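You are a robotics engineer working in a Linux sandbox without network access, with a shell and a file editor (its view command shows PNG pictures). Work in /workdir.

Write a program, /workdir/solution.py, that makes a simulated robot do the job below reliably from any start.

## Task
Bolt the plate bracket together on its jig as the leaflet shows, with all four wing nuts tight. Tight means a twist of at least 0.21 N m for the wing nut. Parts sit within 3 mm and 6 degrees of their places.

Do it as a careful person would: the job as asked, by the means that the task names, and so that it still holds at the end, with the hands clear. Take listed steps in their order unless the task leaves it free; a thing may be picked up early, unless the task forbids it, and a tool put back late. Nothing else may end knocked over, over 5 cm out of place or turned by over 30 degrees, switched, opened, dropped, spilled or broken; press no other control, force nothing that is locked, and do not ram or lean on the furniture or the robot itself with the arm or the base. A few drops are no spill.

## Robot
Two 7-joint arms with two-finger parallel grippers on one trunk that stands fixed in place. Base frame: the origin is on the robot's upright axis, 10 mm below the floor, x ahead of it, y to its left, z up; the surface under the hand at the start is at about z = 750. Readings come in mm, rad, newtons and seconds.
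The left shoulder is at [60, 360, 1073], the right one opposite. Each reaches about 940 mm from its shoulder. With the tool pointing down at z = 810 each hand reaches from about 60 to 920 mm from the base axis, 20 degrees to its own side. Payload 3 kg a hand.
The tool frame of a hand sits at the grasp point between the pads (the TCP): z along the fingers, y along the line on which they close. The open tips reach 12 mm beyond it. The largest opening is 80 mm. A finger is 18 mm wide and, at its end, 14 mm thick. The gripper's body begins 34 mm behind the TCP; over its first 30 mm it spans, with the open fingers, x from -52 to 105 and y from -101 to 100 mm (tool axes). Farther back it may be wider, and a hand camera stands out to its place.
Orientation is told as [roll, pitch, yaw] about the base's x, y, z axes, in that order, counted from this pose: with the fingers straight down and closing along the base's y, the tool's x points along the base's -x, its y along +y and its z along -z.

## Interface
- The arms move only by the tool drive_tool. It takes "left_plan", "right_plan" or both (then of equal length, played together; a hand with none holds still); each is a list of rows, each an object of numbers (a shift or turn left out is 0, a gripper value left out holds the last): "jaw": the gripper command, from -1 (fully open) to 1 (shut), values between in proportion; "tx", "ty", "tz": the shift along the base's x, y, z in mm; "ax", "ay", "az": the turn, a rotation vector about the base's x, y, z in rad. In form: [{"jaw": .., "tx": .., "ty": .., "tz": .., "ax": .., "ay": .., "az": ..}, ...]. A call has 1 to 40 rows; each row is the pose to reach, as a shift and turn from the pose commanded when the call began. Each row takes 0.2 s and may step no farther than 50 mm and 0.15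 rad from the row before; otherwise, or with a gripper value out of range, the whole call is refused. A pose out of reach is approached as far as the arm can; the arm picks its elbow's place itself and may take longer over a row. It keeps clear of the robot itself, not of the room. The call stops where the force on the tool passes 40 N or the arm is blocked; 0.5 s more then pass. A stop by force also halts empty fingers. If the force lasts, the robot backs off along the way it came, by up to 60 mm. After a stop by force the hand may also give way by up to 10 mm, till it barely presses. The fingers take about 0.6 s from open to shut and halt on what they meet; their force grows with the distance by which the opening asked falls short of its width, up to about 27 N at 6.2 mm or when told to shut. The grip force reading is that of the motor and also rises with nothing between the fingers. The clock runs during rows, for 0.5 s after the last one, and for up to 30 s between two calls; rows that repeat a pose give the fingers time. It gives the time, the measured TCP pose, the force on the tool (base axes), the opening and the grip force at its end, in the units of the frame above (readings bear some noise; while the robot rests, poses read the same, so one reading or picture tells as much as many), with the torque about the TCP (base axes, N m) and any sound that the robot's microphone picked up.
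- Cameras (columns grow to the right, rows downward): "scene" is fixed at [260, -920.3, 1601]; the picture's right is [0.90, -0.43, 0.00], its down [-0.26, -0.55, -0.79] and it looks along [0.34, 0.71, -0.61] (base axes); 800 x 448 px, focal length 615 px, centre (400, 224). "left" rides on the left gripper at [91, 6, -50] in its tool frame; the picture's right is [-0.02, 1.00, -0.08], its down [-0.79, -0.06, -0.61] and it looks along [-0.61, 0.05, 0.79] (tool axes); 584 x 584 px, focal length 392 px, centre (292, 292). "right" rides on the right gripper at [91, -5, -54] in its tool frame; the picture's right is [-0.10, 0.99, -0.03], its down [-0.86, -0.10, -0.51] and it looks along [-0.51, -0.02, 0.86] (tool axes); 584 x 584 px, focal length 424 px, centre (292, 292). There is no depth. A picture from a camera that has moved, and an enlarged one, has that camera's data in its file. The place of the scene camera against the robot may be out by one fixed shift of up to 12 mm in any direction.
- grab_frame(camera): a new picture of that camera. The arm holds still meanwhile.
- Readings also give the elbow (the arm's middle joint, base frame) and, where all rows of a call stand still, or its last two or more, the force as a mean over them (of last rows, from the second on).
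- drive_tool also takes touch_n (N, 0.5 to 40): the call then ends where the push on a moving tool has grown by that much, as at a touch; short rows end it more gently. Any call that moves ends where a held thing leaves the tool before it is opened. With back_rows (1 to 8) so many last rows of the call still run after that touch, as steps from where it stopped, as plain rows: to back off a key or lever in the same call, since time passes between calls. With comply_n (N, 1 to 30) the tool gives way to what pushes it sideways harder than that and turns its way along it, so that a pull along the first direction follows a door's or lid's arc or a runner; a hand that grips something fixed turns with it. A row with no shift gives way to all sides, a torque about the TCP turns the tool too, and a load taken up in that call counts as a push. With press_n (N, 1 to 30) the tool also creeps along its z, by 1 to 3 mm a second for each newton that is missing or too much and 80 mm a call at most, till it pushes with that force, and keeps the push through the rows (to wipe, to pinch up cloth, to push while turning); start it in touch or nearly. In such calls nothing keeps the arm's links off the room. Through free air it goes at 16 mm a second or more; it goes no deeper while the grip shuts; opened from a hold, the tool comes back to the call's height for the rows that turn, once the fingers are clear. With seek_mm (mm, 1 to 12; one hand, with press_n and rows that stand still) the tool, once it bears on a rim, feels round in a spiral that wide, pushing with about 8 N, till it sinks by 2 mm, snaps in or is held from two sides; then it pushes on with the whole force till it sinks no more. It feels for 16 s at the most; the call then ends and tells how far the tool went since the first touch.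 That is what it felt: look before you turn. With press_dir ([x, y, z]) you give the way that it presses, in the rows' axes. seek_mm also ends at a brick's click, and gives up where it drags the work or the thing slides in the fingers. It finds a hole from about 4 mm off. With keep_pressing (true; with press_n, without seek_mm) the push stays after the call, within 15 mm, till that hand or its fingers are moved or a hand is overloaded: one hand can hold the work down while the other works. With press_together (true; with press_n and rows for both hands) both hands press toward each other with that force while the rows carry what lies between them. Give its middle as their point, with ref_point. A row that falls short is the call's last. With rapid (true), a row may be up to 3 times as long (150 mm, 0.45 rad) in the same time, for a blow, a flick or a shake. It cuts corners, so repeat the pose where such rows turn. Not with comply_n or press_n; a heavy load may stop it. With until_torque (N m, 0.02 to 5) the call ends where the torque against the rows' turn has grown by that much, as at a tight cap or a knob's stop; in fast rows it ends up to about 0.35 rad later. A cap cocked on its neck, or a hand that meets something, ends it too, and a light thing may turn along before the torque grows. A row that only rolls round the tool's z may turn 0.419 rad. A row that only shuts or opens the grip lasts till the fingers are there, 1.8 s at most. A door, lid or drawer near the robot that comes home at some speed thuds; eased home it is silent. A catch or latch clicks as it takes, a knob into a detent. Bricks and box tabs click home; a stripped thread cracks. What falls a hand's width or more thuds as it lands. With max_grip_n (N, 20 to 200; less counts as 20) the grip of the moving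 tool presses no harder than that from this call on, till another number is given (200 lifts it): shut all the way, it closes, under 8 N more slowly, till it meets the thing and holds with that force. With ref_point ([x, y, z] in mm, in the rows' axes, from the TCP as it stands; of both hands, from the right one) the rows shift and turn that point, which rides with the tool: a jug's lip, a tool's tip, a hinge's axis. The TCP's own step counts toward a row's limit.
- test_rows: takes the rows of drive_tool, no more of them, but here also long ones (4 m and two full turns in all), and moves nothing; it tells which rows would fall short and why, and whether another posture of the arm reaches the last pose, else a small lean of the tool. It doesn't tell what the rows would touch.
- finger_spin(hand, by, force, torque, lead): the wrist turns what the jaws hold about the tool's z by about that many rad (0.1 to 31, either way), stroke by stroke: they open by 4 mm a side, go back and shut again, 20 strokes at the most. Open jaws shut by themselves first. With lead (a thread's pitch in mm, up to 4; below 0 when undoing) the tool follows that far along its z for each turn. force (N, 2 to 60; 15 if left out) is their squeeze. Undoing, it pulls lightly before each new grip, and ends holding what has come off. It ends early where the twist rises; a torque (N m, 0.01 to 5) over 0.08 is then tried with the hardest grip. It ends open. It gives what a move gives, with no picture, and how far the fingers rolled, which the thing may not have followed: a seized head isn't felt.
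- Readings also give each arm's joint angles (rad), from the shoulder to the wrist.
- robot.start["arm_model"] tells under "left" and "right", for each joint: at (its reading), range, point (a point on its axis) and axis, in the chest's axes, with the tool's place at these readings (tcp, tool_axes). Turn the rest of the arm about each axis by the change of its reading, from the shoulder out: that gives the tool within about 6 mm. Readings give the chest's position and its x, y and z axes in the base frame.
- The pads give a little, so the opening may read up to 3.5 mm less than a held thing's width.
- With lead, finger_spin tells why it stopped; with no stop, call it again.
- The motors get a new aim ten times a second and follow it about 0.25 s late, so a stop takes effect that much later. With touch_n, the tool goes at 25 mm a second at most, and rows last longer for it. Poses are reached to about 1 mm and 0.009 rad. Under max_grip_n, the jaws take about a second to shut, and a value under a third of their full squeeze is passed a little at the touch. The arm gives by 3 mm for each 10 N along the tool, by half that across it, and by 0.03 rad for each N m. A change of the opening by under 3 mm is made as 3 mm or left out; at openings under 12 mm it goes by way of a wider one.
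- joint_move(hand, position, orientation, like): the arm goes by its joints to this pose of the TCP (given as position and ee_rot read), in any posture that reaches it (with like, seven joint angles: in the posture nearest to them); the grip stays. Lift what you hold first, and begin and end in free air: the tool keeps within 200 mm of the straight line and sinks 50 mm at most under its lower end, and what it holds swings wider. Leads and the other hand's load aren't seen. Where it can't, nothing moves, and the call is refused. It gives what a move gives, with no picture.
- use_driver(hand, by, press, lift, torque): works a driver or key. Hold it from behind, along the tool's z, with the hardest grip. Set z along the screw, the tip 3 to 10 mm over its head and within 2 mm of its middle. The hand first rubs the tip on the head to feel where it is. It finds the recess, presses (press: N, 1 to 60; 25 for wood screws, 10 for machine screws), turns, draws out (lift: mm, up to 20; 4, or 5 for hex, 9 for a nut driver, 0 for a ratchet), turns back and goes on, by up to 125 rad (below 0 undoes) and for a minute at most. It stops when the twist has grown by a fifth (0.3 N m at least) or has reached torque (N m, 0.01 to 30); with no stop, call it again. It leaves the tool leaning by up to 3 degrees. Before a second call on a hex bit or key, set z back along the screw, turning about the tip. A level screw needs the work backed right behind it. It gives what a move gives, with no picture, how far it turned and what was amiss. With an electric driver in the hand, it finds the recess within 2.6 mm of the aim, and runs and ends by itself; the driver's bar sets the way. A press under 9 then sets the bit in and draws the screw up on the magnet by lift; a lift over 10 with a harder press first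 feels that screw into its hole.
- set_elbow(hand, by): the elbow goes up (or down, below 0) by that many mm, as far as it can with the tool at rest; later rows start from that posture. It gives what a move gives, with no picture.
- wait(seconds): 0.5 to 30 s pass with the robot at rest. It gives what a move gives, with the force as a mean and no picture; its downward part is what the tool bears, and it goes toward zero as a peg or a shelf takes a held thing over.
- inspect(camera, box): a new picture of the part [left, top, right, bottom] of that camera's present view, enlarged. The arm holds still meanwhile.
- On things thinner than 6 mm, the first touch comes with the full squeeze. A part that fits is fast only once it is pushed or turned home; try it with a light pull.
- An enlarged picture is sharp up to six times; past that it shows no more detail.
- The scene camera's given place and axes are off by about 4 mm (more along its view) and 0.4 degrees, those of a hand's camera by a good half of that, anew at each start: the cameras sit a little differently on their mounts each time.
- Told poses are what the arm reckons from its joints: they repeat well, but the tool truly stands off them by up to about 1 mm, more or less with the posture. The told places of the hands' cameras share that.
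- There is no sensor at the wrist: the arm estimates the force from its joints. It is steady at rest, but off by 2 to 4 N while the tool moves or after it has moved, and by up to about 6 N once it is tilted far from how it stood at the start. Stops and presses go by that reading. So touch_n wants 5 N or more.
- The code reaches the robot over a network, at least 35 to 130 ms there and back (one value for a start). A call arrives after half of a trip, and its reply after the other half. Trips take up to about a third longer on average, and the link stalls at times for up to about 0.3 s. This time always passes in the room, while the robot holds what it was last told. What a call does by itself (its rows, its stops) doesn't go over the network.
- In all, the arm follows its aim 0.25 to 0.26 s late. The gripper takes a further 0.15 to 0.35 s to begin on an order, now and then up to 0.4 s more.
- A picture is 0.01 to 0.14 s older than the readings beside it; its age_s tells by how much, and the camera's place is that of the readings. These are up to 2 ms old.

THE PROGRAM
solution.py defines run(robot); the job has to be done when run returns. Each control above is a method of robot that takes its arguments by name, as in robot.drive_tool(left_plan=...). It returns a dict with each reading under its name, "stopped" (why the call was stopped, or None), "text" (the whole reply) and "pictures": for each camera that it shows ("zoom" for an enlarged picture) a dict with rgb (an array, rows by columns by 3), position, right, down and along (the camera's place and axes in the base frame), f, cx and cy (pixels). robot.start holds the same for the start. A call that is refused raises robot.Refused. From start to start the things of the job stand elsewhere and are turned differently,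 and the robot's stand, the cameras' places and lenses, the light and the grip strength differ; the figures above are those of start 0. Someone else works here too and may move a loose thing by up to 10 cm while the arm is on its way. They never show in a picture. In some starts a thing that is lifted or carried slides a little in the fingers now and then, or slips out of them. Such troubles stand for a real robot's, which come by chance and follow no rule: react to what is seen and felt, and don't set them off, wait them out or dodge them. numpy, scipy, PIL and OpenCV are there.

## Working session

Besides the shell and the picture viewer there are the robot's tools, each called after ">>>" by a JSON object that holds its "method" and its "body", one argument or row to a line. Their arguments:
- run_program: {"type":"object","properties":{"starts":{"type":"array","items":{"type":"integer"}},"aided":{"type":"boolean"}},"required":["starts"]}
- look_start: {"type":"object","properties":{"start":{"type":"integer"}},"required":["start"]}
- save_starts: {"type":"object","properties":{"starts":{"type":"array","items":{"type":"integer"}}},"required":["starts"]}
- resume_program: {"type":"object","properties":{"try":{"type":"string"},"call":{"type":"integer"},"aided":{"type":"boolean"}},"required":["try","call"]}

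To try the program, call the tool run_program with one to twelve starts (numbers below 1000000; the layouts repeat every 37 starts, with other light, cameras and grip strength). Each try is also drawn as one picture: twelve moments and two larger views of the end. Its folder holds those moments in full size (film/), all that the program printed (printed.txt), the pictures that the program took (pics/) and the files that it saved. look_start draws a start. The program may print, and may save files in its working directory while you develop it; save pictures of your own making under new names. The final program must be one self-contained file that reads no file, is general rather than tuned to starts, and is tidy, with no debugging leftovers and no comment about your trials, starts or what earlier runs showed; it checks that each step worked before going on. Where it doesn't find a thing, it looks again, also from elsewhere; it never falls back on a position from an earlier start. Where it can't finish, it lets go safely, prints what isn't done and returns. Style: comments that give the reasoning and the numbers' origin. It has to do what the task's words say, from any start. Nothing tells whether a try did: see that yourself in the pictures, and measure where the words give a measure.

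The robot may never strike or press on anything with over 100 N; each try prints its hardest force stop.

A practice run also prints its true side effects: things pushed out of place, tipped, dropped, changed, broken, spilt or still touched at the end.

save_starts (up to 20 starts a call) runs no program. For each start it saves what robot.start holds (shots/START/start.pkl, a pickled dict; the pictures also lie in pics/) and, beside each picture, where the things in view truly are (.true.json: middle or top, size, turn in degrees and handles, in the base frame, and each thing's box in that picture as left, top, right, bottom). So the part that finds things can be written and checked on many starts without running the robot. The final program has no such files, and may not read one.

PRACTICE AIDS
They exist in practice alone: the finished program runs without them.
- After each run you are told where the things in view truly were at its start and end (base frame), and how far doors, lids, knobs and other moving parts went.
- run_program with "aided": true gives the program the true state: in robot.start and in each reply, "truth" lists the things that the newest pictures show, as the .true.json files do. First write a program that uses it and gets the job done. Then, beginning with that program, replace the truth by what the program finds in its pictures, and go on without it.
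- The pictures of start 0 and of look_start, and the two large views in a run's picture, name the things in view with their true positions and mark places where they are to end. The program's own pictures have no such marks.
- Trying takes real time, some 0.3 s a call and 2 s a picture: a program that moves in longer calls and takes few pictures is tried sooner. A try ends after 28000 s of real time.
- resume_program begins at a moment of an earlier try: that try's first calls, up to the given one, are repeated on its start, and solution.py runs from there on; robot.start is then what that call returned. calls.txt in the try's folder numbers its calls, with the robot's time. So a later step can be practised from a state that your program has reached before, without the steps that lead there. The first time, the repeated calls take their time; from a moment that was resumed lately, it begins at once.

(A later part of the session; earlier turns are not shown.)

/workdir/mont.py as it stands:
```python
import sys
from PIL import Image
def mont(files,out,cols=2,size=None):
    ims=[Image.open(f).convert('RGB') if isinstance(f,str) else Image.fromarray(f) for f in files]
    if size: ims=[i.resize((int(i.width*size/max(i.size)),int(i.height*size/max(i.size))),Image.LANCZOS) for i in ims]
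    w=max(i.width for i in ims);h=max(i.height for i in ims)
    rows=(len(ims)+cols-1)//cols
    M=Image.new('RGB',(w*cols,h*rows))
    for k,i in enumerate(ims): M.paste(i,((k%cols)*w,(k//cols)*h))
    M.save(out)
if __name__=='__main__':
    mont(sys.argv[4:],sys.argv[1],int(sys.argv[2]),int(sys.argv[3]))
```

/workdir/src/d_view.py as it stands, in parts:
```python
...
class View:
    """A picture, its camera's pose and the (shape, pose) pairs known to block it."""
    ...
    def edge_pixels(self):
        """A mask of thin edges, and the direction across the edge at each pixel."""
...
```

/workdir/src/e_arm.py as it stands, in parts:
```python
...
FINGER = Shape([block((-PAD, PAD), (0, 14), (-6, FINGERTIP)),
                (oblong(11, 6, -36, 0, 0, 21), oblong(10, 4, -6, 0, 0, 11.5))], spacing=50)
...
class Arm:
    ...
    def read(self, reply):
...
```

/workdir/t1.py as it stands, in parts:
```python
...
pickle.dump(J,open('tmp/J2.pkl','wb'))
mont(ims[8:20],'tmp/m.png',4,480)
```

>>> {"method": "run_program", "body": {
  "starts": [0,2,3,8,13,7]
}}

```text
start 0: the program ran to its end; ended at 91 s after 64 calls; force stops 0; side effects: none; picture: runs/010_start0/film.png
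truly, at the start (base frame, mm): slim bracket plate middle [661.0, 45.0, 774.0], turned 86.0 degrees; grey felt liner middle [779.0, 233.0, 775.0], turned 168.0 degrees; slim bracket plate middle [787.0, 346.0, 774.0], turned 180.0 degrees; long bolt middle [781.0, -261.0, 778.0], turned 5.0 degrees; white spacer middle [776.0, -341.0, 767.0], turned 27.0 degrees; wide washer middle [694.0, -132.0, 769.0], turned -75.0 degrees; long bolt middle [838.0, -283.0, 778.0], turned -4.0 degrees; white spacer middle [585.0, -257.0, 767.0], turned -120.0 degrees; wide washer middle [688.0, -190.0, 769.0], turned 97.0 degrees; long bolt middle [589.0, -180.0, 778.0], turned 27.0 degrees; white spacer middle [864.0, -148.0, 767.0], turned 98.0 degrees; wide washer middle [682.0, -248.0, 769.0], turned 72.0 degrees; long bolt middle [738.0, -106.0, 778.0], turned -83.0 degrees; white spacer middle [843.0, -336.0, 767.0], turned -103.0 degrees; wide washer middle [676.0, -304.0, 769.0], turned -98.0 degrees; wing nut middle [599.0, -332.0, 765.0], turned 22.0 degrees
truly, at the end (base frame, mm): slim bracket plate middle [661.0, 45.0, 774.0], turned 86.0 degrees; grey felt liner middle [779.0, 233.0, 775.0], turned 168.0 degrees; slim bracket plate middle [787.0, 346.0, 774.0], turned 180.0 degrees; long bolt middle [781.0, -261.0, 778.0], turned 5.0 degrees; white spacer middle [776.0, -341.0, 767.0], turned 27.0 degrees; wide washer middle [694.0, -132.0, 769.0], turned -75.0 degrees; long bolt middle [838.0, -283.0, 778.0], turned -4.0 degrees; white spacer middle [585.0, -257.0, 767.0], turned -120.0 degrees; wide washer middle [688.0, -190.0, 769.0], turned 97.0 degrees; long bolt middle [589.0, -180.0, 778.0], turned 27.0 degrees; white spacer middle [864.0, -148.0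, 767.0], turned 98.0 degrees; wide washer middle [682.0, -248.0, 769.0], turned 72.0 degrees; long bolt middle [738.0, -106.0, 778.0], turned -83.0 degrees; white spacer middle [843.0, -336.0, 767.0], turned -103.0 degrees; wide washer middle [676.0, -304.0, 769.0], turned -98.0 degrees; wing nut middle [599.0, -332.0, 765.0], turned 22.0 degrees
.1 ] None [-0.332, 0.592, 0.265, 1.96, -0.318, 0.271, -0.944]
[ 814.98 -319.37  759.01] 0.9950980392156863
travel right 66.8 [ 735.48 -301.54  861.21] [  1.07 -19.97   0.  ] 2.59 err [ 0.48 -0.04 -0.29] [-0.11  0.14 -0.03] None [-0.431, 0.651, 0.503, 1.923, -0.771, 0.365, -2.051]
[ 814.98 -320.48  759.01] 0.9947916666666666
travel right 69.2 [ 795.56 -298.31  886.26] [-0.54  9.99  0.  ] 2.59 err [-0.24 -0.61 -0.14] [-0.02 -0.05 -0.11] None [-0.241, 1.03, 0.578, 1.042, -0.483, 1.372, -2.398]
[ 814.98 -320.34  759.02] 0.99
travel right 72.2 [ 811.97 -319.44  906.98] [  1.88 -34.95   0.  ] 3.14 err [ 0.07 -0.64  0.28] [-0.01  0.12 -0.22] None [-0.41, 0.737, 0.454, 1.723, -0.988, 0.209, -2.435]
[ 815.19 -320.3   759.  ] 0.9642857142857143
cal [-0.96 -0.16  0.36] [ 0.52  0.87 -2.02] [ 815.6  -319.68  763.73] [-0.04  0.02  0.    0.07 -0.04  0.01 -0.07  0.04 -0.01 -0.06 -0.03 -0.01  0.08 -0.   -0.    0.03  0.02 -0.01]
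ring [  56.24 -344.08    4.76]
travel right 75.4 [613.69 -33.6  999.3 ] [0. 0. 0.] 2.13 err [-0.11 -0.1  -0.4 ] [0.   0.   0.03] None [-0.173, 0.482, 0.812, 1.768, -0.394, 1.065, -1.885]
travel right 77.3 [690.15 -77.77 994.58] [  6.61 -13.47   0.  ] 2.13 err [-0.15  0.43 -0.12] [ 0.02 -0.07 -0.19] None [-0.237, 0.499, 0.735, 1.808, -0.473, 0.731, -1.845]
travel right 79.2 [ 765.73 -110.27  973.81] [ 10.91 -27.94   0.  ] 2.13 err [-0.07 -0.57 -0.39] [ 0.07  0.11 -0.31] None [-0.187, 0.614, 0.571, 1.747, -0.648, 0.394, -1.717]
travel right 81.1 [ 800.77 -221.82  994.4 ] [  3.22 -14.65   0.  ] 2.13 err [-0.03 -0.02  0.  ] [ 0.02  0.09 -0.24] None [-0.288, 0.667, 0.602, 1.503, -0.468, 0.841, -1.88]
travel right 82.9 [ 728.88 -193.31  999.13] [0. 0. 0.] 2.13 err [ 0.18 -0.71 -0.67] [-0.16 -0.16  0.09] None [-0.272, 0.592, 0.653, 1.545, -0.38, 1.138, -1.913]
travel right 85.0 [ 596.28 -177.54  999.3 ] [0. 0. 0.] 2.14 err [ 0.68 -0.44  0.1 ] [ 0.06 -0.2  -0.29] None [-0.442, 0.19, 0.796, 2.089, -0.169, 0.929, -2.021]
travel right 87.1 [ 585.84 -310.25  999.29] [0. 0. 0.] 2.64 err [-0.06 -0.25 -0.51] [ 0.    0.   -0.19] None [-0.621, 0.037, 0.719, 2.231, -0.031, 0.885, -2.625]
travel right 89.0 [ 656.81 -329.93  997.21] [  1.1  -14.96   0.  ] 2.64 err [0.31 0.07 0.01] [ 0.   -0.26 -0.12] None [-0.679, 0.173, 0.735, 2.189, -0.192, 0.576, -2.512]
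travel right 91.0 [ 790.6  -342.61  997.04] [  0.64 -14.99   0.  ] 2.64 err [ 0.1  -0.61  0.34] [ 0.13 -0.01 -0.22] None [-0.463, 0.581, 0.585, 1.623, -0.426, 0.792, -2.395]
real 1799024709.0830908 64.9419960975647

start 2: the program ran to its end; ended at 88 s after 64 calls; force stops 0; side effects: none; picture: runs/010_start2/film.png
truly, at the start (base frame, mm): slim bracket plate middle [630.0, 230.0, 755.0], turned 95.0 degrees; grey felt liner middle [710.0, 442.0, 756.0], turned 166.0 degrees; slim bracket plate middle [696.0, 554.0, 755.0], turned 4.0 degrees; long bolt middle [590.0, 175.0, 759.0], turned -56.0 degrees; wide washer middle [701.0, 68.0, 751.0], turned -88.0 degrees; long bolt middle [853.0, 356.0, 759.0], turned -22.0 degrees; white spacer middle [829.0, -152.0, 739.0], turned -168.0 degrees; wide washer middle [707.0, 10.0, 751.0], turned -70.0 degrees; long bolt middle [596.0, -99.0, 759.0], turned 161.0 degrees; white spacer middle [640.0, -80.0, 748.0], turned 35.0 degrees; wide washer middle [714.0, -47.0, 751.0], turned 112.0 degrees; long bolt middle [850.0, 160.0, 759.0], turned -136.0 degrees; white spacer middle [641.0, -157.0, 748.0], turned 166.0 degrees; wide washer middle [720.0, -105.0, 751.0], turned 110.0 degrees; wing nut middle [770.0, 20.0, 746.0], turned -120.0 degrees; wing nut middle [719.0, -166.0, 737.0], turned 123.0 degrees
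truly, at the end (base frame, mm): slim bracket plate middle [630.0, 230.0, 755.0], turned 95.0 degrees; grey felt liner middle [710.0, 442.0, 756.0], turned 166.0 degrees; slim bracket plate middle [696.0, 554.0, 755.0], turned 4.0 degrees; long bolt middle [590.0, 175.0, 759.0], turned -56.0 degrees; white spacer middle [534.0, 143.0, 739.0], turned -84.0 degrees; wide washer middle [701.0, 68.0, 751.0], turned -88.0 degrees; long bolt middle [853.0, 356.0, 759.0], turned -22.0 degrees; white spacer middle [829.0, -152.0, 739.0], turned -168.0 degrees; wide washer middle [707.0, 10.0, 751.0], turned -70.0 degrees; long bolt middle [596.0, -99.0, 759.0], turned 161.0 degrees; white spacer middle [640.0, -80.0, 748.0], turned 35.0 degrees; wide washer middle [714.0, -47.0, 751.0], turned 112.0 degrees; long bolt middle [850.0, 160.0, 759.0], turned -136.0 degrees; white spacer middle [641.0, -157.0, 748.0], turned 166.0 degrees; wide washer middle [720.0, -105.0, 751.0], turned 110.0 degrees; wing nut middle [770.0, 20.0, 746.0], turned -120.0 degrees
25, -0.19, 1.894, 0.216, 0.215, 0.944]
travel left 56.1 [696.75  12.96 979.73] [0. 0. 0.] 1.08 err [-0.15  0.26 -0.37] [-0.1   0.14 -0.02] None [0.648, 0.648, -0.201, 1.375, 0.129, 1.131, 1.019]
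travel left 58.1 [560.69   1.8  980.02] [0. 0. 0.] 1.09 err [ 0.29  0.2  -0.08] [ 0.2   0.1  -0.16] None [0.771, 0.297, -0.162, 1.922, 0.063, 0.925, 1.052]
travel left 62.1 [440.2  576.   989.51] [0. 0. 0.] 0.0 err [ 0.6   0.   -0.69] [ 0.21 -0.01  0.05] None [0.243, -0.297, -0.761, 2.532, -0.269, 0.846, 0.201]
travel right 66.5 [786.49 -41.67 858.14] [ 1.61 -4.74  0.  ] -1.13 err [-0.01  0.53 -0.26] [-0.19 -0.1  -0.23] None [0.429, 1.011, -0.026, 1.066, 0.023, 0.977, 1.121]
[858.7  -90.51 739.56] 0.9950980392156863
travel right 68.9 [ 819.56 -142.7   852.94] [ 11.24 -33.15   0.  ] -1.0 err [-0.04  0.1  -0.66] [-0.03 -0.04 -0.06] None [0.248, 0.855, 0.042, 1.6, 0.059, 0.079, 0.929]
[858.95 -90.46 739.57] 0.995
travel right 72.0 [855.72 -90.23 869.83] [  6.42 -18.94   0.  ] 0.0 err [0.02 0.37 0.23] [ 0.04 -0.11  0.17] None [0.206, 1.058, 0.197, 1.058, -0.241, 0.698, 0.106]
[860.66 -89.67 739.58] 0.9705882352941176
travel right 75.2 [ 803.45 -179.99  841.32] [  6.42 -18.94   0.  ] 1.14 err [0.55 0.11 0.12] [-0.1  -0.18 -0.11] None [-0.096, 0.874, 0.38, 1.539, -0.49, 0.464, -0.862]
[861.16 -87.45 739.58] 0.9950980392156863
travel right 79.1 [802.56 -85.04 858.25] [ 1.61 -4.74  0.  ] 2.59 err [-0.04  0.76 -0.15] [-0.16  0.17  0.06] None [-0.01, 1.114, 0.641, 1.058, -0.653, 1.059, -2.337]
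[858.62 -88.33 739.57] 0.953125
travel right 81.6 [851.38 -91.7  885.51] [ 11.24 -33.15   0.  ] 3.14 err [ 0.28  0.1  -0.39] [-0.    0.01  0.02] None [-0.11, 1.049, 0.581, 1.292, -0.983, 0.407, -2.588]
[858.08 -88.32 739.55] 0.923469387755102
cal [ 0.49 -0.91 -0.19] [ 0.06  2.89 -2.5 ] [859.3  -89.2  744.36] [-0.32  0.03  0.   -0.08  0.06  0.02  0.15  0.    0.    0.21  0.09 -0.02 -0.06 -0.11 -0.04  0.05 -0.08  0.01]
ring [  57.93 -343.3     4.84]
travel right 84.4 [ 630.67 -126.25  980.07] [0. 0. 0.] 2.64 err [ 0.47 -0.35  0.37] [-0.09  0.18 -0.06] None [-0.443, 0.464, 0.922, 1.901, -0.442, 0.991, -2.353]
travel right 86.2 [ 705.69 -135.34  977.73] [  5.21 -14.07   0.  ] 2.64 err [ 0.29  0.16 -0.27] [ 0.13  0.03 -0.1 ] None [-0.401, 0.543, 0.819, 1.841, -0.583, 0.717, -2.279]
travel right 88.1 [ 781.66 -138.5   959.17] [  9.32 -28.51   0.  ] 2.64 err [0.46 0.1  0.17] [-0.06 -0.03  0.01] None [-0.281, 0.686, 0.639, 1.709, -0.789, 0.421, -2.136]
real 1799024736.9216666 64.34038019180298

start 3: the program ran to its end; ended at 88 s after 64 calls; force stops 0; side effects: none; picture: runs/010_start3/film.png
truly, at the start (base frame, mm): slim bracket plate middle [576.0, 227.0, 768.0], turned 86.0 degrees; grey felt liner middle [680.0, 421.0, 769.0], turned 163.0 degrees; slim bracket plate middle [694.0, 535.0, 768.0], turned 180.0 degrees; long bolt middle [682.0, 21.0, 772.0], turned -166.0 degrees; white spacer middle [620.0, -153.0, 760.0], turned 156.0 degrees; wide washer middle [614.0, 54.0, 763.0], turned -105.0 degrees; long bolt middle [460.0, -48.0, 763.0], turned -123.0 degrees; white spacer middle [780.0, 119.0, 760.0], turned 177.0 degrees; wide washer middle [611.0, -4.0, 763.0], turned 90.0 degrees; long bolt middle [671.0, 60.0, 772.0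], turned -172.0 degrees; white spacer middle [629.0, 243.0, 760.0], turned -98.0 degrees; wide washer middle [606.0, -61.0, 763.0], turned -96.0 degrees; long bolt middle [811.0, 157.0, 772.0], turned -69.0 degrees; white spacer middle [546.0, 4.0, 760.0], turned -55.0 degrees; wide washer middle [603.0, -119.0, 763.0], turned -101.0 degrees; wing nut middle [709.0, 2.0, 759.0], turned 109.0 degrees
truly, at the end (base frame, mm): slim bracket plate middle [576.0, 227.0, 768.0], turned 86.0 degrees; grey felt liner middle [680.0, 421.0, 769.0], turned 163.0 degrees; slim bracket plate middle [694.0, 535.0, 768.0], turned 180.0 degrees; long bolt middle [682.0, 21.0, 772.0], turned -166.0 degrees; white spacer middle [620.0, -153.0, 760.0], turned 156.0 degrees; wide washer middle [614.0, 54.0, 763.0], turned -105.0 degrees; long bolt middle [460.0, -48.0, 763.0], turned -123.0 degrees; white spacer middle [780.0, 119.0, 760.0], turned 177.0 degrees; wide washer middle [611.0, -4.0, 763.0], turned 90.0 degrees; long bolt middle [671.0, 60.0, 772.0], turned -172.0 degrees; white spacer middle [629.0, 243.0, 760.0], turned -98.0 degrees; wide washer middle [606.0, -61.0, 763.0], turned -96.0 degrees; long bolt middle [811.0, 157.0, 772.0], turned -69.0 degrees; white spacer middle [546.0, 4.0, 760.0], turned -55.0 degrees; wide washer middle [603.0, -119.0, 763.0], turned -101.0 degrees; wing nut middle [709.0, 2.0, 759.0], turned 109.0 degrees
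, 0.143, 0.686, 1.007]
travel left 55.7 [602.11  -3.11 992.63] [0. 0. 0.] 1.09 err [ 0.41  0.19 -0.67] [-0.06  0.1  -0.3 ] None [0.77, 0.393, -0.202, 1.747, 0.089, 1.012, 1.042]
travel left 57.7 [465.84   9.61 992.76] [0. 0. 0.] 1.1 err [ 0.34 -0.69 -0.04] [ 0.01  0.13 -0.27] None [0.853, 0.058, -0.143, 2.215, 0.01, 0.867, 1.096]
travel left 61.8 [ 440.    576.   1002.62] [0. 0. 0.] 0.0 err [ 0.9  -0.8  -0.38] [ 0.18 -0.09  0.05] None [0.326, -0.354, -0.838, 2.515, -0.333, 0.901, 0.25]
travel right 65.8 [ 722.78 -125.72  874.06] [ 1.61 -4.74  0.  ] -1.06 err [ 0.48 -0.32  0.16] [-0.03 -0.09  0.07] None [0.332, 0.66, 0.01, 1.656, -0.01, 0.738, 1.068]
[ 740.75 -129.87  752.44] 0.89
travel right 69.8 [ 753.49 -130.27  874.71] [-3.21  9.47  0.  ] 0.53 err [ 0.09 -0.57  0.31] [ 0.12 -0.04 -0.17] None [0.154, 0.942, 0.269, 1.124, -0.227, 1.281, -0.433]
[ 742.72 -130.51  752.45] 0.8928571428571429
travel right 72.3 [ 687.87 -222.33  853.65] [  6.42 -18.94   0.  ] 1.16 err [ 0.27 -0.43  0.95] [ 0.04 -0.03 -0.08] None [-0.14, 0.541, 0.316, 2.091, -0.429, 0.208, -0.864]
[ 742.93 -131.14  752.42] 0.97
travel right 74.7 [716.98 -92.51 874.51] [ 1.61 -4.74  0.  ] 1.51 err [ 0.18 -0.61  0.51] [-0.14  0.06 -0.07] None [-0.01, 0.745, 0.476, 1.607, -0.445, 0.805, -1.257]
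[ 742.9  -129.53  752.46] 0.8367346938775511
travel right 78.7 [ 720.75 -135.89  880.49] [-3.21  9.47  0.  ] 3.14 err [-0.15 -0.19  0.19] [-0.12 -0.01 -0.01] None [-0.169, 0.927, 0.719, 1.346, -0.574, 1.267, -2.859]
[ 742.   -128.96  752.47] 0.925
travel right 81.1 [ 710.83 -139.26  871.28] [  6.42 -18.94   0.  ] 3.14 err [-0.37 -0.26 -0.32] [0.1  0.03 0.18] None [-0.298, 0.703, 0.639, 1.874, -0.871, 0.447, -2.564]
[ 742.55 -128.42  752.46] 0.9285714285714286
cal [ 0.69  0.75 -1.53] [ 0.46  2.18 -2.14] [ 742.2  -129.61  757.23] [-0.1   0.17  0.02  0.3   0.02  0.02  0.02 -0.07  0.01 -0.07 -0.04 -0.03  0.1  -0.12 -0.04 -0.2   0.07  0.  ]
ring [  55.76 -344.29    4.76]
travel right 83.8 [ 516.01 -117.76  992.73] [0. 0. 0.] 2.65 err [-0.59 -0.46  0.23] [-0.   -0.11 -0.02] None [-0.71, 0.021, 1.201, 2.276, -0.024, 0.859, -2.628]
travel right 85.6 [ 592.27 -154.89  990.99] [  5.75 -13.85   0.  ] 2.64 err [-0.23  0.01  0.59] [ 0.06 -0.07 -0.02] None [-0.709, 0.143, 1.073, 2.29, -0.222, 0.531, -2.491]
travel right 87.7 [ 724.74 -161.77  990.85] [  4.59 -14.28   0.  ] 2.64 err [-0.06 -0.07  0.25] [ 0.1  -0.09  0.02] None [-0.408, 0.541, 0.789, 1.791, -0.543, 0.749, -2.311]
real 1799024709.329031 63.189295291900635

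start 8: the program ran to its end; ended at 88 s after 64 calls; force stops 0; side effects: none; picture: runs/010_start8/film.png
truly, at the start (base frame, mm): slim bracket plate middle [520.0, 70.0, 770.0], turned -96.0 degrees; grey felt liner middle [640.0, 263.0, 771.0], turned 5.0 degrees; slim bracket plate middle [647.0, 366.0, 770.0], turned 12.0 degrees; long bolt middle [748.0, -147.0, 765.0], turned -170.0 degrees; white spacer middle [439.0, 63.0, 762.0], turned -133.0 degrees; wide washer middle [552.0, -105.0, 765.0], turned 98.0 degrees; long bolt middle [622.0, -250.0, 774.0], turned 86.0 degrees; white spacer middle [398.0, -275.0, 762.0], turned 162.0 degrees; wide washer middle [546.0, -162.0, 765.0], turned -112.0 degrees; long bolt middle [550.0, -310.0, 774.0], turned 52.0 degrees; white spacer middle [379.0, -188.0, 754.0], turned -105.0 degrees; wide washer middle [540.0, -221.0, 765.0], turned -107.0 degrees; long bolt middle [544.0, -333.0, 765.0], turned -116.0 degrees; white spacer middle [470.0, -83.0, 762.0], turned 77.0 degrees; wide washer middle [534.0, -277.0, 765.0], turned -87.0 degrees; wing nut middle [404.0, -116.0, 753.0], turned 33.0 degrees
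truly, at the end (base frame, mm): slim bracket plate middle [520.0, 70.0, 770.0], turned -96.0 degrees; grey felt liner middle [640.0, 263.0, 771.0], turned 5.0 degrees; slim bracket plate middle [647.0, 366.0, 770.0], turned 12.0 degrees; long bolt middle [748.0, -147.0, 765.0], turned -170.0 degrees; white spacer middle [439.0, 63.0, 762.0], turned -133.0 degrees; wide washer middle [552.0, -105.0, 765.0], turned 98.0 degrees; long bolt middle [622.0, -250.0, 774.0], turned 86.0 degrees; white spacer middle [398.0, -275.0, 762.0], turned 162.0 degrees; wide washer middle [546.0, -162.0, 765.0], turned -112.0 degrees; long bolt middle [550.0, -310.0, 774.0], turned 52.0 degrees; white spacer middle [379.0, -188.0, 754.0], turned -105.0 degrees; wide washer middle [540.0, -221.0, 765.0], turned -107.0 degrees; long bolt middle [544.0, -333.0, 765.0], turned -116.0 degrees; white spacer middle [470.0, -83.0, 762.0], turned 77.0 degrees; wide washer middle [534.0, -277.0, 765.0], turned -87.0 degrees; wing nut middle [404.0, -116.0, 753.0], turned 33.0 degrees
 err [0.29 0.59 0.37] [0.16 0.09 0.07] None [0.106, 0.637, 0.075, 1.567, -0.019, 1.374, 0.6]
[ 671.14 -291.13  754.12] 0.97
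travel right 61.8 [ 598.43 -339.67  870.31] [ 0.55 -4.97  0.  ] 0.6 err [-0.07  0.03  0.21] [-0.09 -0.04 -0.27] None [-0.176, 0.278, 0.202, 2.327, -0.101, 0.457, -0.532]
[ 668.48 -293.57  754.12] 0.8823529411764706
travel right 65.0 [ 687.26 -245.71  874.83] [-1.1   9.94  0.  ] 1.5 err [0.16 0.29 0.53] [-0.12  0.02  0.  ] None [-0.152, 0.634, 0.38, 1.7, -0.243, 1.035, -1.356]
[ 670.21 -293.74  754.1 ] 0.98
travel right 68.3 [ 698.07 -328.64  892.53] [  2.2  -19.88   0.  ] 2.68 err [ 0.47 -0.14 -0.27] [-0.17  0.03 -0.17] None [-0.482, 0.476, 0.496, 2.108, -0.55, 0.298, -2.3]
[ 672.66 -295.44  754.11] 0.9901960784313726
travel right 71.3 [ 681.69 -291.2   884.26] [-2.75 24.85  0.  ] 3.14 err [0.09 0.3  0.36] [-0.15 -0.06 -0.35] None [-0.354, 0.824, 0.627, 1.442, -0.405, 1.468, -2.911]
[ 672.58 -294.86  754.1 ] 0.96
cal [-1.8   0.76 -1.66] [-0.55  0.03 -1.08] [ 671.85 -293.23  758.8 ] [-0.1  -0.14 -0.04  0.18  0.07 -0.02 -0.37 -0.05  0.02 -0.    0.07  0.02  0.08 -0.   -0.    0.1   0.04  0.01]
ring [  54.49 -344.85    4.64]
travel right 74.3 [554.93 -53.76 989.65] [  8.39 -12.43   0.  ] 2.13 err [0.13 0.14 0.15] [ 0.08  0.04 -0.2 ] None [-0.293, 0.15, 0.846, 2.253, -0.19, 0.536, -2.007]
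travel right 76.4 [683.82 -64.75 989.46] [  6.87 -13.34   0.  ] 2.13 err [0.22 0.75 0.86] [-0.28 -0.01 -0.26] None [-0.157, 0.48, 0.66, 1.822, -0.419, 0.7, -1.874]
travel right 78.2 [ 721.45 -178.96  994.16] [0. 0. 0.] 2.13 err [0.45 0.14 0.36] [-0.19 -0.21 -0.04] None [-0.209, 0.565, 0.59, 1.573, -0.335, 1.108, -1.937]
travel right 80.4 [ 588.91 -162.36  994.34] [0. 0. 0.] 2.14 err [0.11 0.24 0.94] [ 0.23 -0.17 -0.  ] None [-0.375, 0.188, 0.756, 2.101, -0.166, 0.915, -2.018]
travel right 82.4 [ 456.88 -144.38  994.52] [0. 0. 0.] 2.15 err [ 0.28  0.22 -0.18] [0.16 0.05 0.07] None [-0.284, -0.255, 0.778, 2.485, 0.234, 0.853, -2.321]
travel right 84.4 [ 443.94 -278.17  994.49] [0. 0. 0.] 2.65 err [0.14 0.33 0.29] [-0.17  0.05 -0.23] None [-0.288, -0.414, 0.508, 2.665, 0.265, 0.86, -2.859]
travel right 86.5 [ 577.35 -295.15  994.31] [0. 0. 0.] 2.64 err [-0.05  0.35  0.51] [-0.2  -0.04 -0.1 ] None [-0.398, 0.019, 0.522, 2.26, -0.009, 0.864, -2.641]
travel right 88.3 [ 648.36 -317.1   991.93] [  1.43 -14.93   0.  ] 2.64 err [ 0.16  0.2  -0.17] [ 0.14 -0.26 -0.16] None [-0.405, 0.131, 0.478, 2.222, -0.101, 0.548, -2.574]
real 1799024725.565555 63.70678639411926

start 13: the program ran to its end; ended at 90 s after 64 calls; force stops 0; side effects: none; picture: runs/010_start13/film.png
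truly, at the start (base frame, mm): slim bracket plate middle [501.0, 158.0, 769.0], turned 89.0 degrees; grey felt liner middle [593.0, 356.0, 770.0], turned 172.0 degrees; slim bracket plate middle [604.0, 464.0, 769.0], turned -162.0 degrees; long bolt middle [760.0, -148.0, 748.0], turned -140.0 degrees; white spacer middle [415.0, -191.0, 761.0], turned 4.0 degrees; wide washer middle [549.0, -12.0, 764.0], turned 86.0 degrees; long bolt middle [717.0, 23.0, 773.0], turned 108.0 degrees; white spacer middle [485.0, -34.0, 761.0], turned 124.0 degrees; wide washer middle [548.0, -70.0, 764.0], turned -90.0 degrees; long bolt middle [670.0, 10.0, 773.0], turned 51.0 degrees; white spacer middle [736.0, -219.0, 761.0], turned -25.0 degrees; wide washer middle [547.0, -128.0, 764.0], turned -101.0 degrees; long bolt middle [579.0, 1.0, 773.0], turned 79.0 degrees; white spacer middle [399.0, -111.0, 752.0], turned -145.0 degrees; wide washer middle [547.0, -186.0, 764.0], turned 91.0 degrees; wing nut middle [736.0, 101.0, 760.0], turned 135.0 degrees
truly, at the end (base frame, mm): slim bracket plate middle [501.0, 158.0, 769.0], turned 89.0 degrees; grey felt liner middle [593.0, 356.0, 770.0], turned 172.0 degrees; slim bracket plate middle [604.0, 464.0, 769.0], turned -162.0 degrees; long bolt middle [760.0, -148.0, 748.0], turned -140.0 degrees; white spacer middle [415.0, -191.0, 761.0], turned 4.0 degrees; wide washer middle [549.0, -12.0, 764.0], turned 86.0 degrees; long bolt middle [717.0, 23.0, 773.0], turned 108.0 degrees; white spacer middle [485.0, -34.0, 761.0], turned 124.0 degrees; wide washer middle [548.0, -70.0, 764.0], turned -90.0 degrees; long bolt middle [670.0, 10.0, 773.0], turned 51.0 degrees; white spacer middle [736.0, -219.0, 761.0],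 turned -25.0 degrees; wide washer middle [547.0, -128.0, 764.0], turned -101.0 degrees; long bolt middle [579.0, 1.0, 773.0], turned 79.0 degrees; white spacer middle [399.0, -111.0, 752.0], turned -145.0 degrees; wide washer middle [547.0, -186.0, 764.0], turned 91.0 degrees; wing nut middle [736.0, 101.0, 760.0], turned 135.0 degrees
 -0.342, 0.899, 0.258]
travel right 60.2 [ 657.11 -237.52  868.07] [  5.33 -19.28   0.  ] -1.5 err [ 0.31 -0.22 -0.13] [-0.2   0.06 -0.06] None [0.236, 0.405, -0.016, 2.238, 0.18, 0.15, 1.351]
[ 687.19 -187.8   752.84] 0.845
travel right 62.8 [ 645.85 -121.66  880.86] [-2.66  9.64  0.  ] -1.16 err [ 0.35  0.44 -0.34] [-0.02 -0.14  0.27] None [0.363, 0.571, 0.021, 1.73, 0.012, 1.016, 1.157]
[ 687.84 -187.64  752.84] 0.99
travel right 67.5 [ 717.09 -254.71  882.02] [-6.66 24.1   0.  ] 1.16 err [-0.21  0.49 -0.08] [ 0.11 -0.04 -0.09] None [-0.016, 0.894, 0.291, 1.182, -0.248, 1.539, -1.033]
[ 686.65 -186.4   752.84] 0.9705882352941176
travel right 70.3 [ 627.29 -279.54  853.53] [  5.33 -19.28   0.  ] 1.18 err [-0.11  0.56  0.22] [ 0.07  0.08 -0.02] None [-0.187, 0.391, 0.265, 2.349, -0.335, 0.075, -0.944]
[ 686.79 -186.15  752.86] 1.0
travel right 75.2 [ 698.74 -183.41  881.41] [-6.66 24.1   0.  ] 3.14 err [ 0.04  0.39 -0.29] [-0.17  0.03  0.02] None [-0.152, 0.981, 0.674, 1.19, -0.489, 1.585, -2.902]
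[ 686.51 -187.66  752.85] 0.9754901960784313
travel right 77.6 [ 757.26 -167.23  882.26] [ 1.33 -4.82  0.  ] 3.14 err [-0.14  0.07 -0.14] [-0.01  0.04  0.07] None [-0.283, 0.862, 0.712, 1.513, -0.665, 0.922, -2.789]
[ 685.79 -188.34  752.85] 0.9950980392156863
cal [-0.12 -0.6   0.79] [-0.08 -1.6   2.21] [ 686.86 -187.48  757.9 ] [ 0.04 -0.04 -0.01 -0.12 -0.07  0.   -0.06  0.04 -0.01  0.02  0.05 -0.01 -0.04  0.07  0.02  0.17 -0.06  0.02]
ring [  55.14 -344.46    5.1 ]
travel right 79.7 [733.97 -55.62 992.77] [0. 0. 0.] 2.64 err [0.27 0.18 0.27] [ 0.12  0.05 -0.23] None [-0.042, 0.81, 0.714, 1.246, -0.522, 1.267, -2.4]
travel right 81.7 [599.06 -51.03 992.91] [0. 0. 0.] 2.64 err [0.16 0.27 0.61] [ 0.17 -0.11  0.23] None [-0.265, 0.44, 0.876, 1.868, -0.396, 1.023, -2.382]
travel right 83.7 [463.64 -45.01 993.05] [0. 0. 0.] 2.65 err [0.64 0.19 0.35] [ 0.   -0.   -0.02] None [-0.452, -0.019, 1.114, 2.297, 0.023, 0.855, -2.665]
travel right 85.7 [ 462.39 -193.12  993.07] [0. 0. 0.] 2.65 err [ 0.09  0.08 -0.33] [ 0.01  0.11 -0.03] None [-0.492, -0.354, 0.883, 2.531, 0.358, 0.871, -2.923]
travel right 87.5 [ 537.07 -217.78  991.67] [  4.73 -14.24   0.  ] 2.65 err [ 0.07  0.12 -0.33] [ 0.01 -0.24  0.05] None [-0.567, -0.202, 0.876, 2.524, 0.325, 0.51, -2.883]
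travel right 89.6 [ 670.4  -217.25  991.53] [  3.77 -14.52   0.  ] 2.64 err [-0.4   0.25  0.03] [-0.01 -0.06  0.01] None [-0.586, 0.319, 0.84, 2.075, -0.387, 0.618, -2.384]
real 1799024708.0249467 65.53437638282776

start 7: the program ran to its end; ended at 90 s after 64 calls; force stops 0; side effects: none; picture: runs/010_start7/film.png
truly, at the start (base frame, mm): slim bracket plate middle [662.0, 197.0, 755.0], turned 93.0 degrees; grey felt liner middle [755.0, 397.0, 756.0], turned 157.0 degrees; slim bracket plate middle [762.0, 509.0, 755.0], turned -20.0 degrees; long bolt middle [809.0, -124.0, 759.0], turned 91.0 degrees; white spacer middle [636.0, 22.0, 747.0], turned -73.0 degrees; wide washer middle [717.0, 28.0, 750.0], turned -77.0 degrees; long bolt middle [670.0, -22.0, 759.0], turned -54.0 degrees; white spacer middle [889.0, -108.0, 747.0], turned 101.0 degrees; wide washer middle [717.0, -30.0, 750.0], turned 98.0 degrees; long bolt middle [806.0, -14.0, 759.0], turned 127.0 degrees; white spacer middle [685.0, -171.0, 747.0], turned 26.0 degrees; wide washer middle [718.0, -88.0, 750.0], turned 103.0 degrees; long bolt middle [732.0, -199.0, 750.0], turned -148.0 degrees; white spacer middle [874.0, -166.0, 747.0], turned 121.0 degrees; wide washer middle [718.0, -146.0, 750.0], turned 104.0 degrees; wing nut middle [623.0, -97.0, 746.0], turned -164.0 degrees
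truly, at the end (base frame, mm): slim bracket plate middle [662.0, 197.0, 755.0], turned 93.0 degrees; grey felt liner middle [755.0, 397.0, 756.0], turned 157.0 degrees; slim bracket plate middle [762.0, 509.0, 755.0], turned -20.0 degrees; long bolt middle [809.0, -124.0, 759.0], turned 91.0 degrees; white spacer middle [636.0, 22.0, 747.0], turned -73.0 degrees; wide washer middle [717.0, 28.0, 750.0], turned -77.0 degrees; long bolt middle [670.0, -22.0, 759.0], turned -54.0 degrees; white spacer middle [889.0, -108.0, 747.0], turned 101.0 degrees; wide washer middle [717.0, -30.0, 750.0], turned 98.0 degrees; long bolt middle [806.0, -14.0, 759.0], turned 127.0 degrees; white spacer middle [685.0, -171.0, 747.0], turned 26.0 degrees; wide washer middle [718.0, -88.0, 750.0], turned 103.0 degrees; long bolt middle [732.0, -199.0, 750.0], turned -148.0 degrees; white spacer middle [874.0, -166.0, 747.0], turned 121.0 degrees; wide washer middle [718.0, -146.0, 750.0], turned 104.0 degrees; wing nut middle [623.0, -97.0, 746.0], turned -164.0 degrees
] [ 1.31 -4.83  0.  ] -1.14 err [ 0.12 -0.6   0.48] [ 0.12 -0.09 -0.02] None [0.351, 0.948, 0.01, 1.183, -0.023, 0.925, 1.15]
[ 861.3  -144.53  739.07] 0.8480392156862745
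travel right 64.2 [ 817.5  -192.01  851.78] [  9.15 -33.78   0.  ] -1.0 err [ 0.2  -0.61  0.18] [ 0.22  0.11 -0.19] None [0.169, 0.824, 0.054, 1.672, -0.007, 0.037, 0.979]
[ 864.15 -146.54  739.1 ] 0.98
travel right 67.4 [ 856.16 -144.33  868.54] [  5.23 -19.3    0.  ] 0.0 err [0.36 0.27 0.34] [-0.03  0.11 -0.03] None [0.101, 0.991, 0.237, 1.192, -0.298, 0.635, 0.143]
[ 863.76 -140.82  739.07] 0.9754901960784313
travel right 70.6 [ 800.02 -232.65  840.41] [  5.23 -19.3    0.  ] 1.14 err [-0.08 -0.35  0.31] [ 0.07  0.08 -0.03] None [-0.222, 0.855, 0.435, 1.602, -0.586, 0.445, -0.798]
[ 856.7  -141.19  739.06] 0.8431372549019608
travel right 75.4 [ 808.16 -157.32  857.52] [ 1.31 -4.83  0.  ] 3.14 err [-0.24 -0.22  0.62] [-0.06  0.21 -0.01] None [-0.208, 1.101, 0.766, 1.182, -0.784, 1.047, -2.813]
[ 853.63 -146.69  739.08] 0.7959183673469388
travel right 77.8 [ 856.15 -144.33  886.63] [  9.15 -33.78   0.  ] 3.14 err [-0.35 -0.43 -0.07] [-0.14 -0.03 -0.05] None [-0.243, 1.051, 0.665, 1.34, -1.107, 0.428, -2.519]
[ 857.39 -146.22  739.08] 0.7142857142857143
cal [-0.69 -3.09 -6.9 ] [ 0.04 -2.2   3.95] [ 857.89 -143.98  744.89] [ 0.09  0.08 -0.02 -0.3   0.11  0.02  0.19 -0.01 -0.    0.06 -0.06  0.02  0.07 -0.05 -0.01 -0.18 -0.07  0.01]
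ring [  53.73 -344.19    5.8 ]
travel right 80.0 [789.09 -61.97 959.84] [ 11.87 -27.55   0.  ] 2.64 err [ 0.29 -0.17  0.34] [-0.18  0.16 -0.3 ] None [-0.227, 0.836, 0.757, 1.536, -0.92, 0.538, -2.119]
travel right 81.9 [711.64 -41.24 977.68] [  6.87 -13.34   0.  ] 2.64 err [ 0.04 -0.34 -0.32] [ 0.12 -0.07 -0.01] None [-0.267, 0.723, 0.89, 1.635, -0.731, 0.846, -2.231]
travel right 83.8 [632.66 -10.94 979.27] [0. 0. 0.] 2.64 err [-0.14 -0.24  0.17] [-0.01  0.23 -0.15] None [-0.227, 0.698, 0.972, 1.644, -0.627, 1.14, -2.281]
travel right 85.9 [ 633.7  -157.03  979.29] [0. 0. 0.] 2.64 err [-0.5   0.17  0.19] [-0.02 -0.11 -0.03] None [-0.602, 0.51, 1.047, 1.922, -0.518, 1.014, -2.306]
travel right 87.7 [ 708.11 -176.15  977.7 ] [  4.41 -14.34   0.  ] 2.64 err [ 0.01 -0.35  0.1 ] [-0.1  -0.22 -0.05] None [-0.565, 0.571, 0.934, 1.873, -0.663, 0.735, -2.229]
travel right 89.6 [ 783.43 -188.49  959.85] [  7.5  -29.05   0.  ] 2.64 err [ 0.13 -0.49 -0.15] [ 0.02  0.06 -0.1 ] None [-0.433, 0.693, 0.731, 1.745, -0.895, 0.438, -2.072]
real 1799024707.7376213 64.44521570205688
```

```bash
cd /workdir; grep -h "real\|^cal\|^ring\|^jig" runs/01*/printed.txt
```

```text
jig [793.42  23.94 758.99] 0.8686868686868687
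jig [793.45  25.35 758.1 ] 0.8010204081632653
cal [1.9  1.15 3.07] [ 1.83  3.35 -2.55] [804.95 117.59 780.67] [ 0.22  0.04  0.01  0.03 -0.02 -0.01 -0.15 -0.19 -0.04  0.18  0.03  0.03 -0.11  0.08 -0.02 -0.14  0.04 -0.  ]
jig [794.95  28.36 759.06] 0.7882653061224489 [ 0.76 89.79 21.61]
cal [-0.96 -0.16  0.36] [ 0.52  0.87 -2.02] [ 815.6  -319.68  763.73] [-0.04  0.02  0.    0.07 -0.04  0.01 -0.07  0.04 -0.01 -0.06 -0.03 -0.01  0.08 -0.   -0.    0.03  0.02 -0.01]
ring [  56.24 -344.08    4.76]
real 1799024709.0830908 64.9419960975647
jig [637.57 153.58 745.6 ] 0.834319526627219
jig [638.01 154.74 747.68] 0.798469387755102
cal [ 2.95  0.42 -2.16] [-0.23  0.4  -1.24] [636.68 247.11 774.41] [-0.    0.07  0.02  0.   -0.08 -0.   -0.28  0.01 -0.03  0.12  0.02  0.02  0.26  0.02  0.01 -0.11 -0.04 -0.02]
jig [635.54 157.57 752.81] 0.5969387755102041 [ 0.12 89.55 21.61]
cal [-0.12 -0.6   0.79] [-0.08 -1.6   2.21] [ 686.86 -187.48  757.9 ] [ 0.04 -0.04 -0.01 -0.12 -0.07  0.   -0.06  0.04 -0.01  0.02  0.05 -0.01 -0.04  0.07  0.02  0.17 -0.06  0.02]
ring [  55.14 -344.46    5.1 ]
real 1799024708.0249467 65.53437638282776
jig [763.07 243.22 735.18] 0.7637231503579952
jig [764.17 243.   734.  ] 0.8571428571428571
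cal [ 2.71  3.39 -0.45] [-2.   -0.36  3.09] [756.5  336.18 761.09] [ 0.43  0.01  0.03 -0.03  0.01  0.    0.03 -0.03 -0.01 -0.14 -0.34  0.1  -0.14  0.29 -0.09 -0.01  0.04  0.01]
jig [765.33 246.03 739.51] 0.7780612244897959 [ 0.72 90.57 21.61]
cal [ 0.49 -0.91 -0.19] [ 0.06  2.89 -2.5 ] [859.3  -89.2  744.36] [-0.32  0.03  0.   -0.08  0.06  0.02  0.15  0.    0.    0.21  0.09 -0.02 -0.06 -0.11 -0.04  0.05 -0.08  0.01]
ring [  57.93 -343.3     4.84]
real 1799024736.9216666 64.34038019180298
jig [708.74 210.29 751.01] 0.8481012658227848
jig [708.13 210.41 750.43] 0.8188775510204082
cal [6.92 2.59 1.39] [-0.59  1.42 -0.82] [716.31 307.43 774.25] [-0.24  0.3   0.14  0.09 -0.26 -0.13  0.01 -0.08 -0.01 -0.01  0.17  0.07 -0.01  0.03 -0.    0.1  -0.12 -0.05]
jig [710.48 217.71 752.62] 0.7806122448979592 [-0.44 89.91 21.61]
cal [ 0.69  0.75 -1.53] [ 0.46  2.18 -2.14] [ 742.2  -129.61  757.23] [-0.1   0.17  0.02  0.3   0.02  0.02  0.02 -0.07  0.01 -0.07 -0.04 -0.03  0.1  -0.12 -0.04 -0.2   0.07  0.  ]
ring [  55.76 -344.29    4.76]
real 1799024709.329031 63.189295291900635
jig [799.94 198.87 737.57] 0.8409090909090909
jig [799.82 198.22 736.24] 0.8086734693877551
cal [1.89 3.27 0.55] [ 2.65 -1.17  1.72] [799.66 289.88 760.69] [ 0.04 -0.06 -0.03  0.11  0.04  0.02 -0.26 -0.03 -0.    0.14 -0.03 -0.   -0.03  0.02 -0.   -0.04  0.06  0.03]
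jig [800.75 199.66 739.09] 0.798469387755102 [-0.21 90.22 21.61]
cal [-0.69 -3.09 -6.9 ] [ 0.04 -2.2   3.95] [ 857.89 -143.98  744.89] [ 0.09  0.08 -0.02 -0.3   0.11  0.02  0.19 -0.01 -0.    0.06 -0.06  0.02  0.07 -0.05 -0.01 -0.18 -0.07  0.01]
ring [  53.73 -344.19    5.8 ]
real 1799024707.7376213 64.44521570205688
jig [653.97  54.65 750.65] 0.7878787878787878
jig [654.47  55.08 750.16] 0.8367346938775511
cal [0.65 2.11 0.57] [-0.75 -0.38  1.02] [663.74 144.78 775.92] [-0.05 -0.06 -0.02  0.03 -0.01 -0.    0.02 -0.06  0.01 -0.13  0.08  0.   -0.04 -0.01  0.    0.18  0.06  0.01]
jig [655.    55.49 754.3 ] 0.8010204081632653 [-1.   89.71 21.61]
cal [-1.8   0.76 -1.66] [-0.55  0.03 -1.08] [ 671.85 -293.23  758.8 ] [-0.1  -0.14 -0.04  0.18  0.07 -0.02 -0.37 -0.05  0.02 -0.    0.07  0.02  0.08 -0.   -0.    0.1   0.04  0.01]
ring [  54.49 -344.85    4.64]
real 1799024725.565555 63.70678639411926
```

```bash
cd /workdir && cat >> dev.py <<'E'
def mkview(t):
    v=View.__new__(View);v.rgb,v.focal,v.centre,v.pose,f=t;v.screens=[(FINGER,p) for p in f];return v
def load(n,run='010'):
    B,VS=pickle.load(open(f'runs/{run}_start{n}/V.pkl','rb'));return B,{k:mkview(t) for k,t in VS.items()}
E
cat > t2.py <<'E'
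exec(open('dev.py').read())
B,V=load(2)
def ed(v):
    im=v.rgb.copy();im[v.edge_pixels[0]]=(255,0,0);return im
mont([ed(V[k]) for k in range(6,18)],'tmp/m.png',4,500)
ims=[]
for n in (0,2,3,7,8,13):
    B,V=load(n);ims.append(V['ov'].rgb)
mont(ims,'tmp/m2.png',3,500)
E
python3 t2.py
```

```text
(no output)
```

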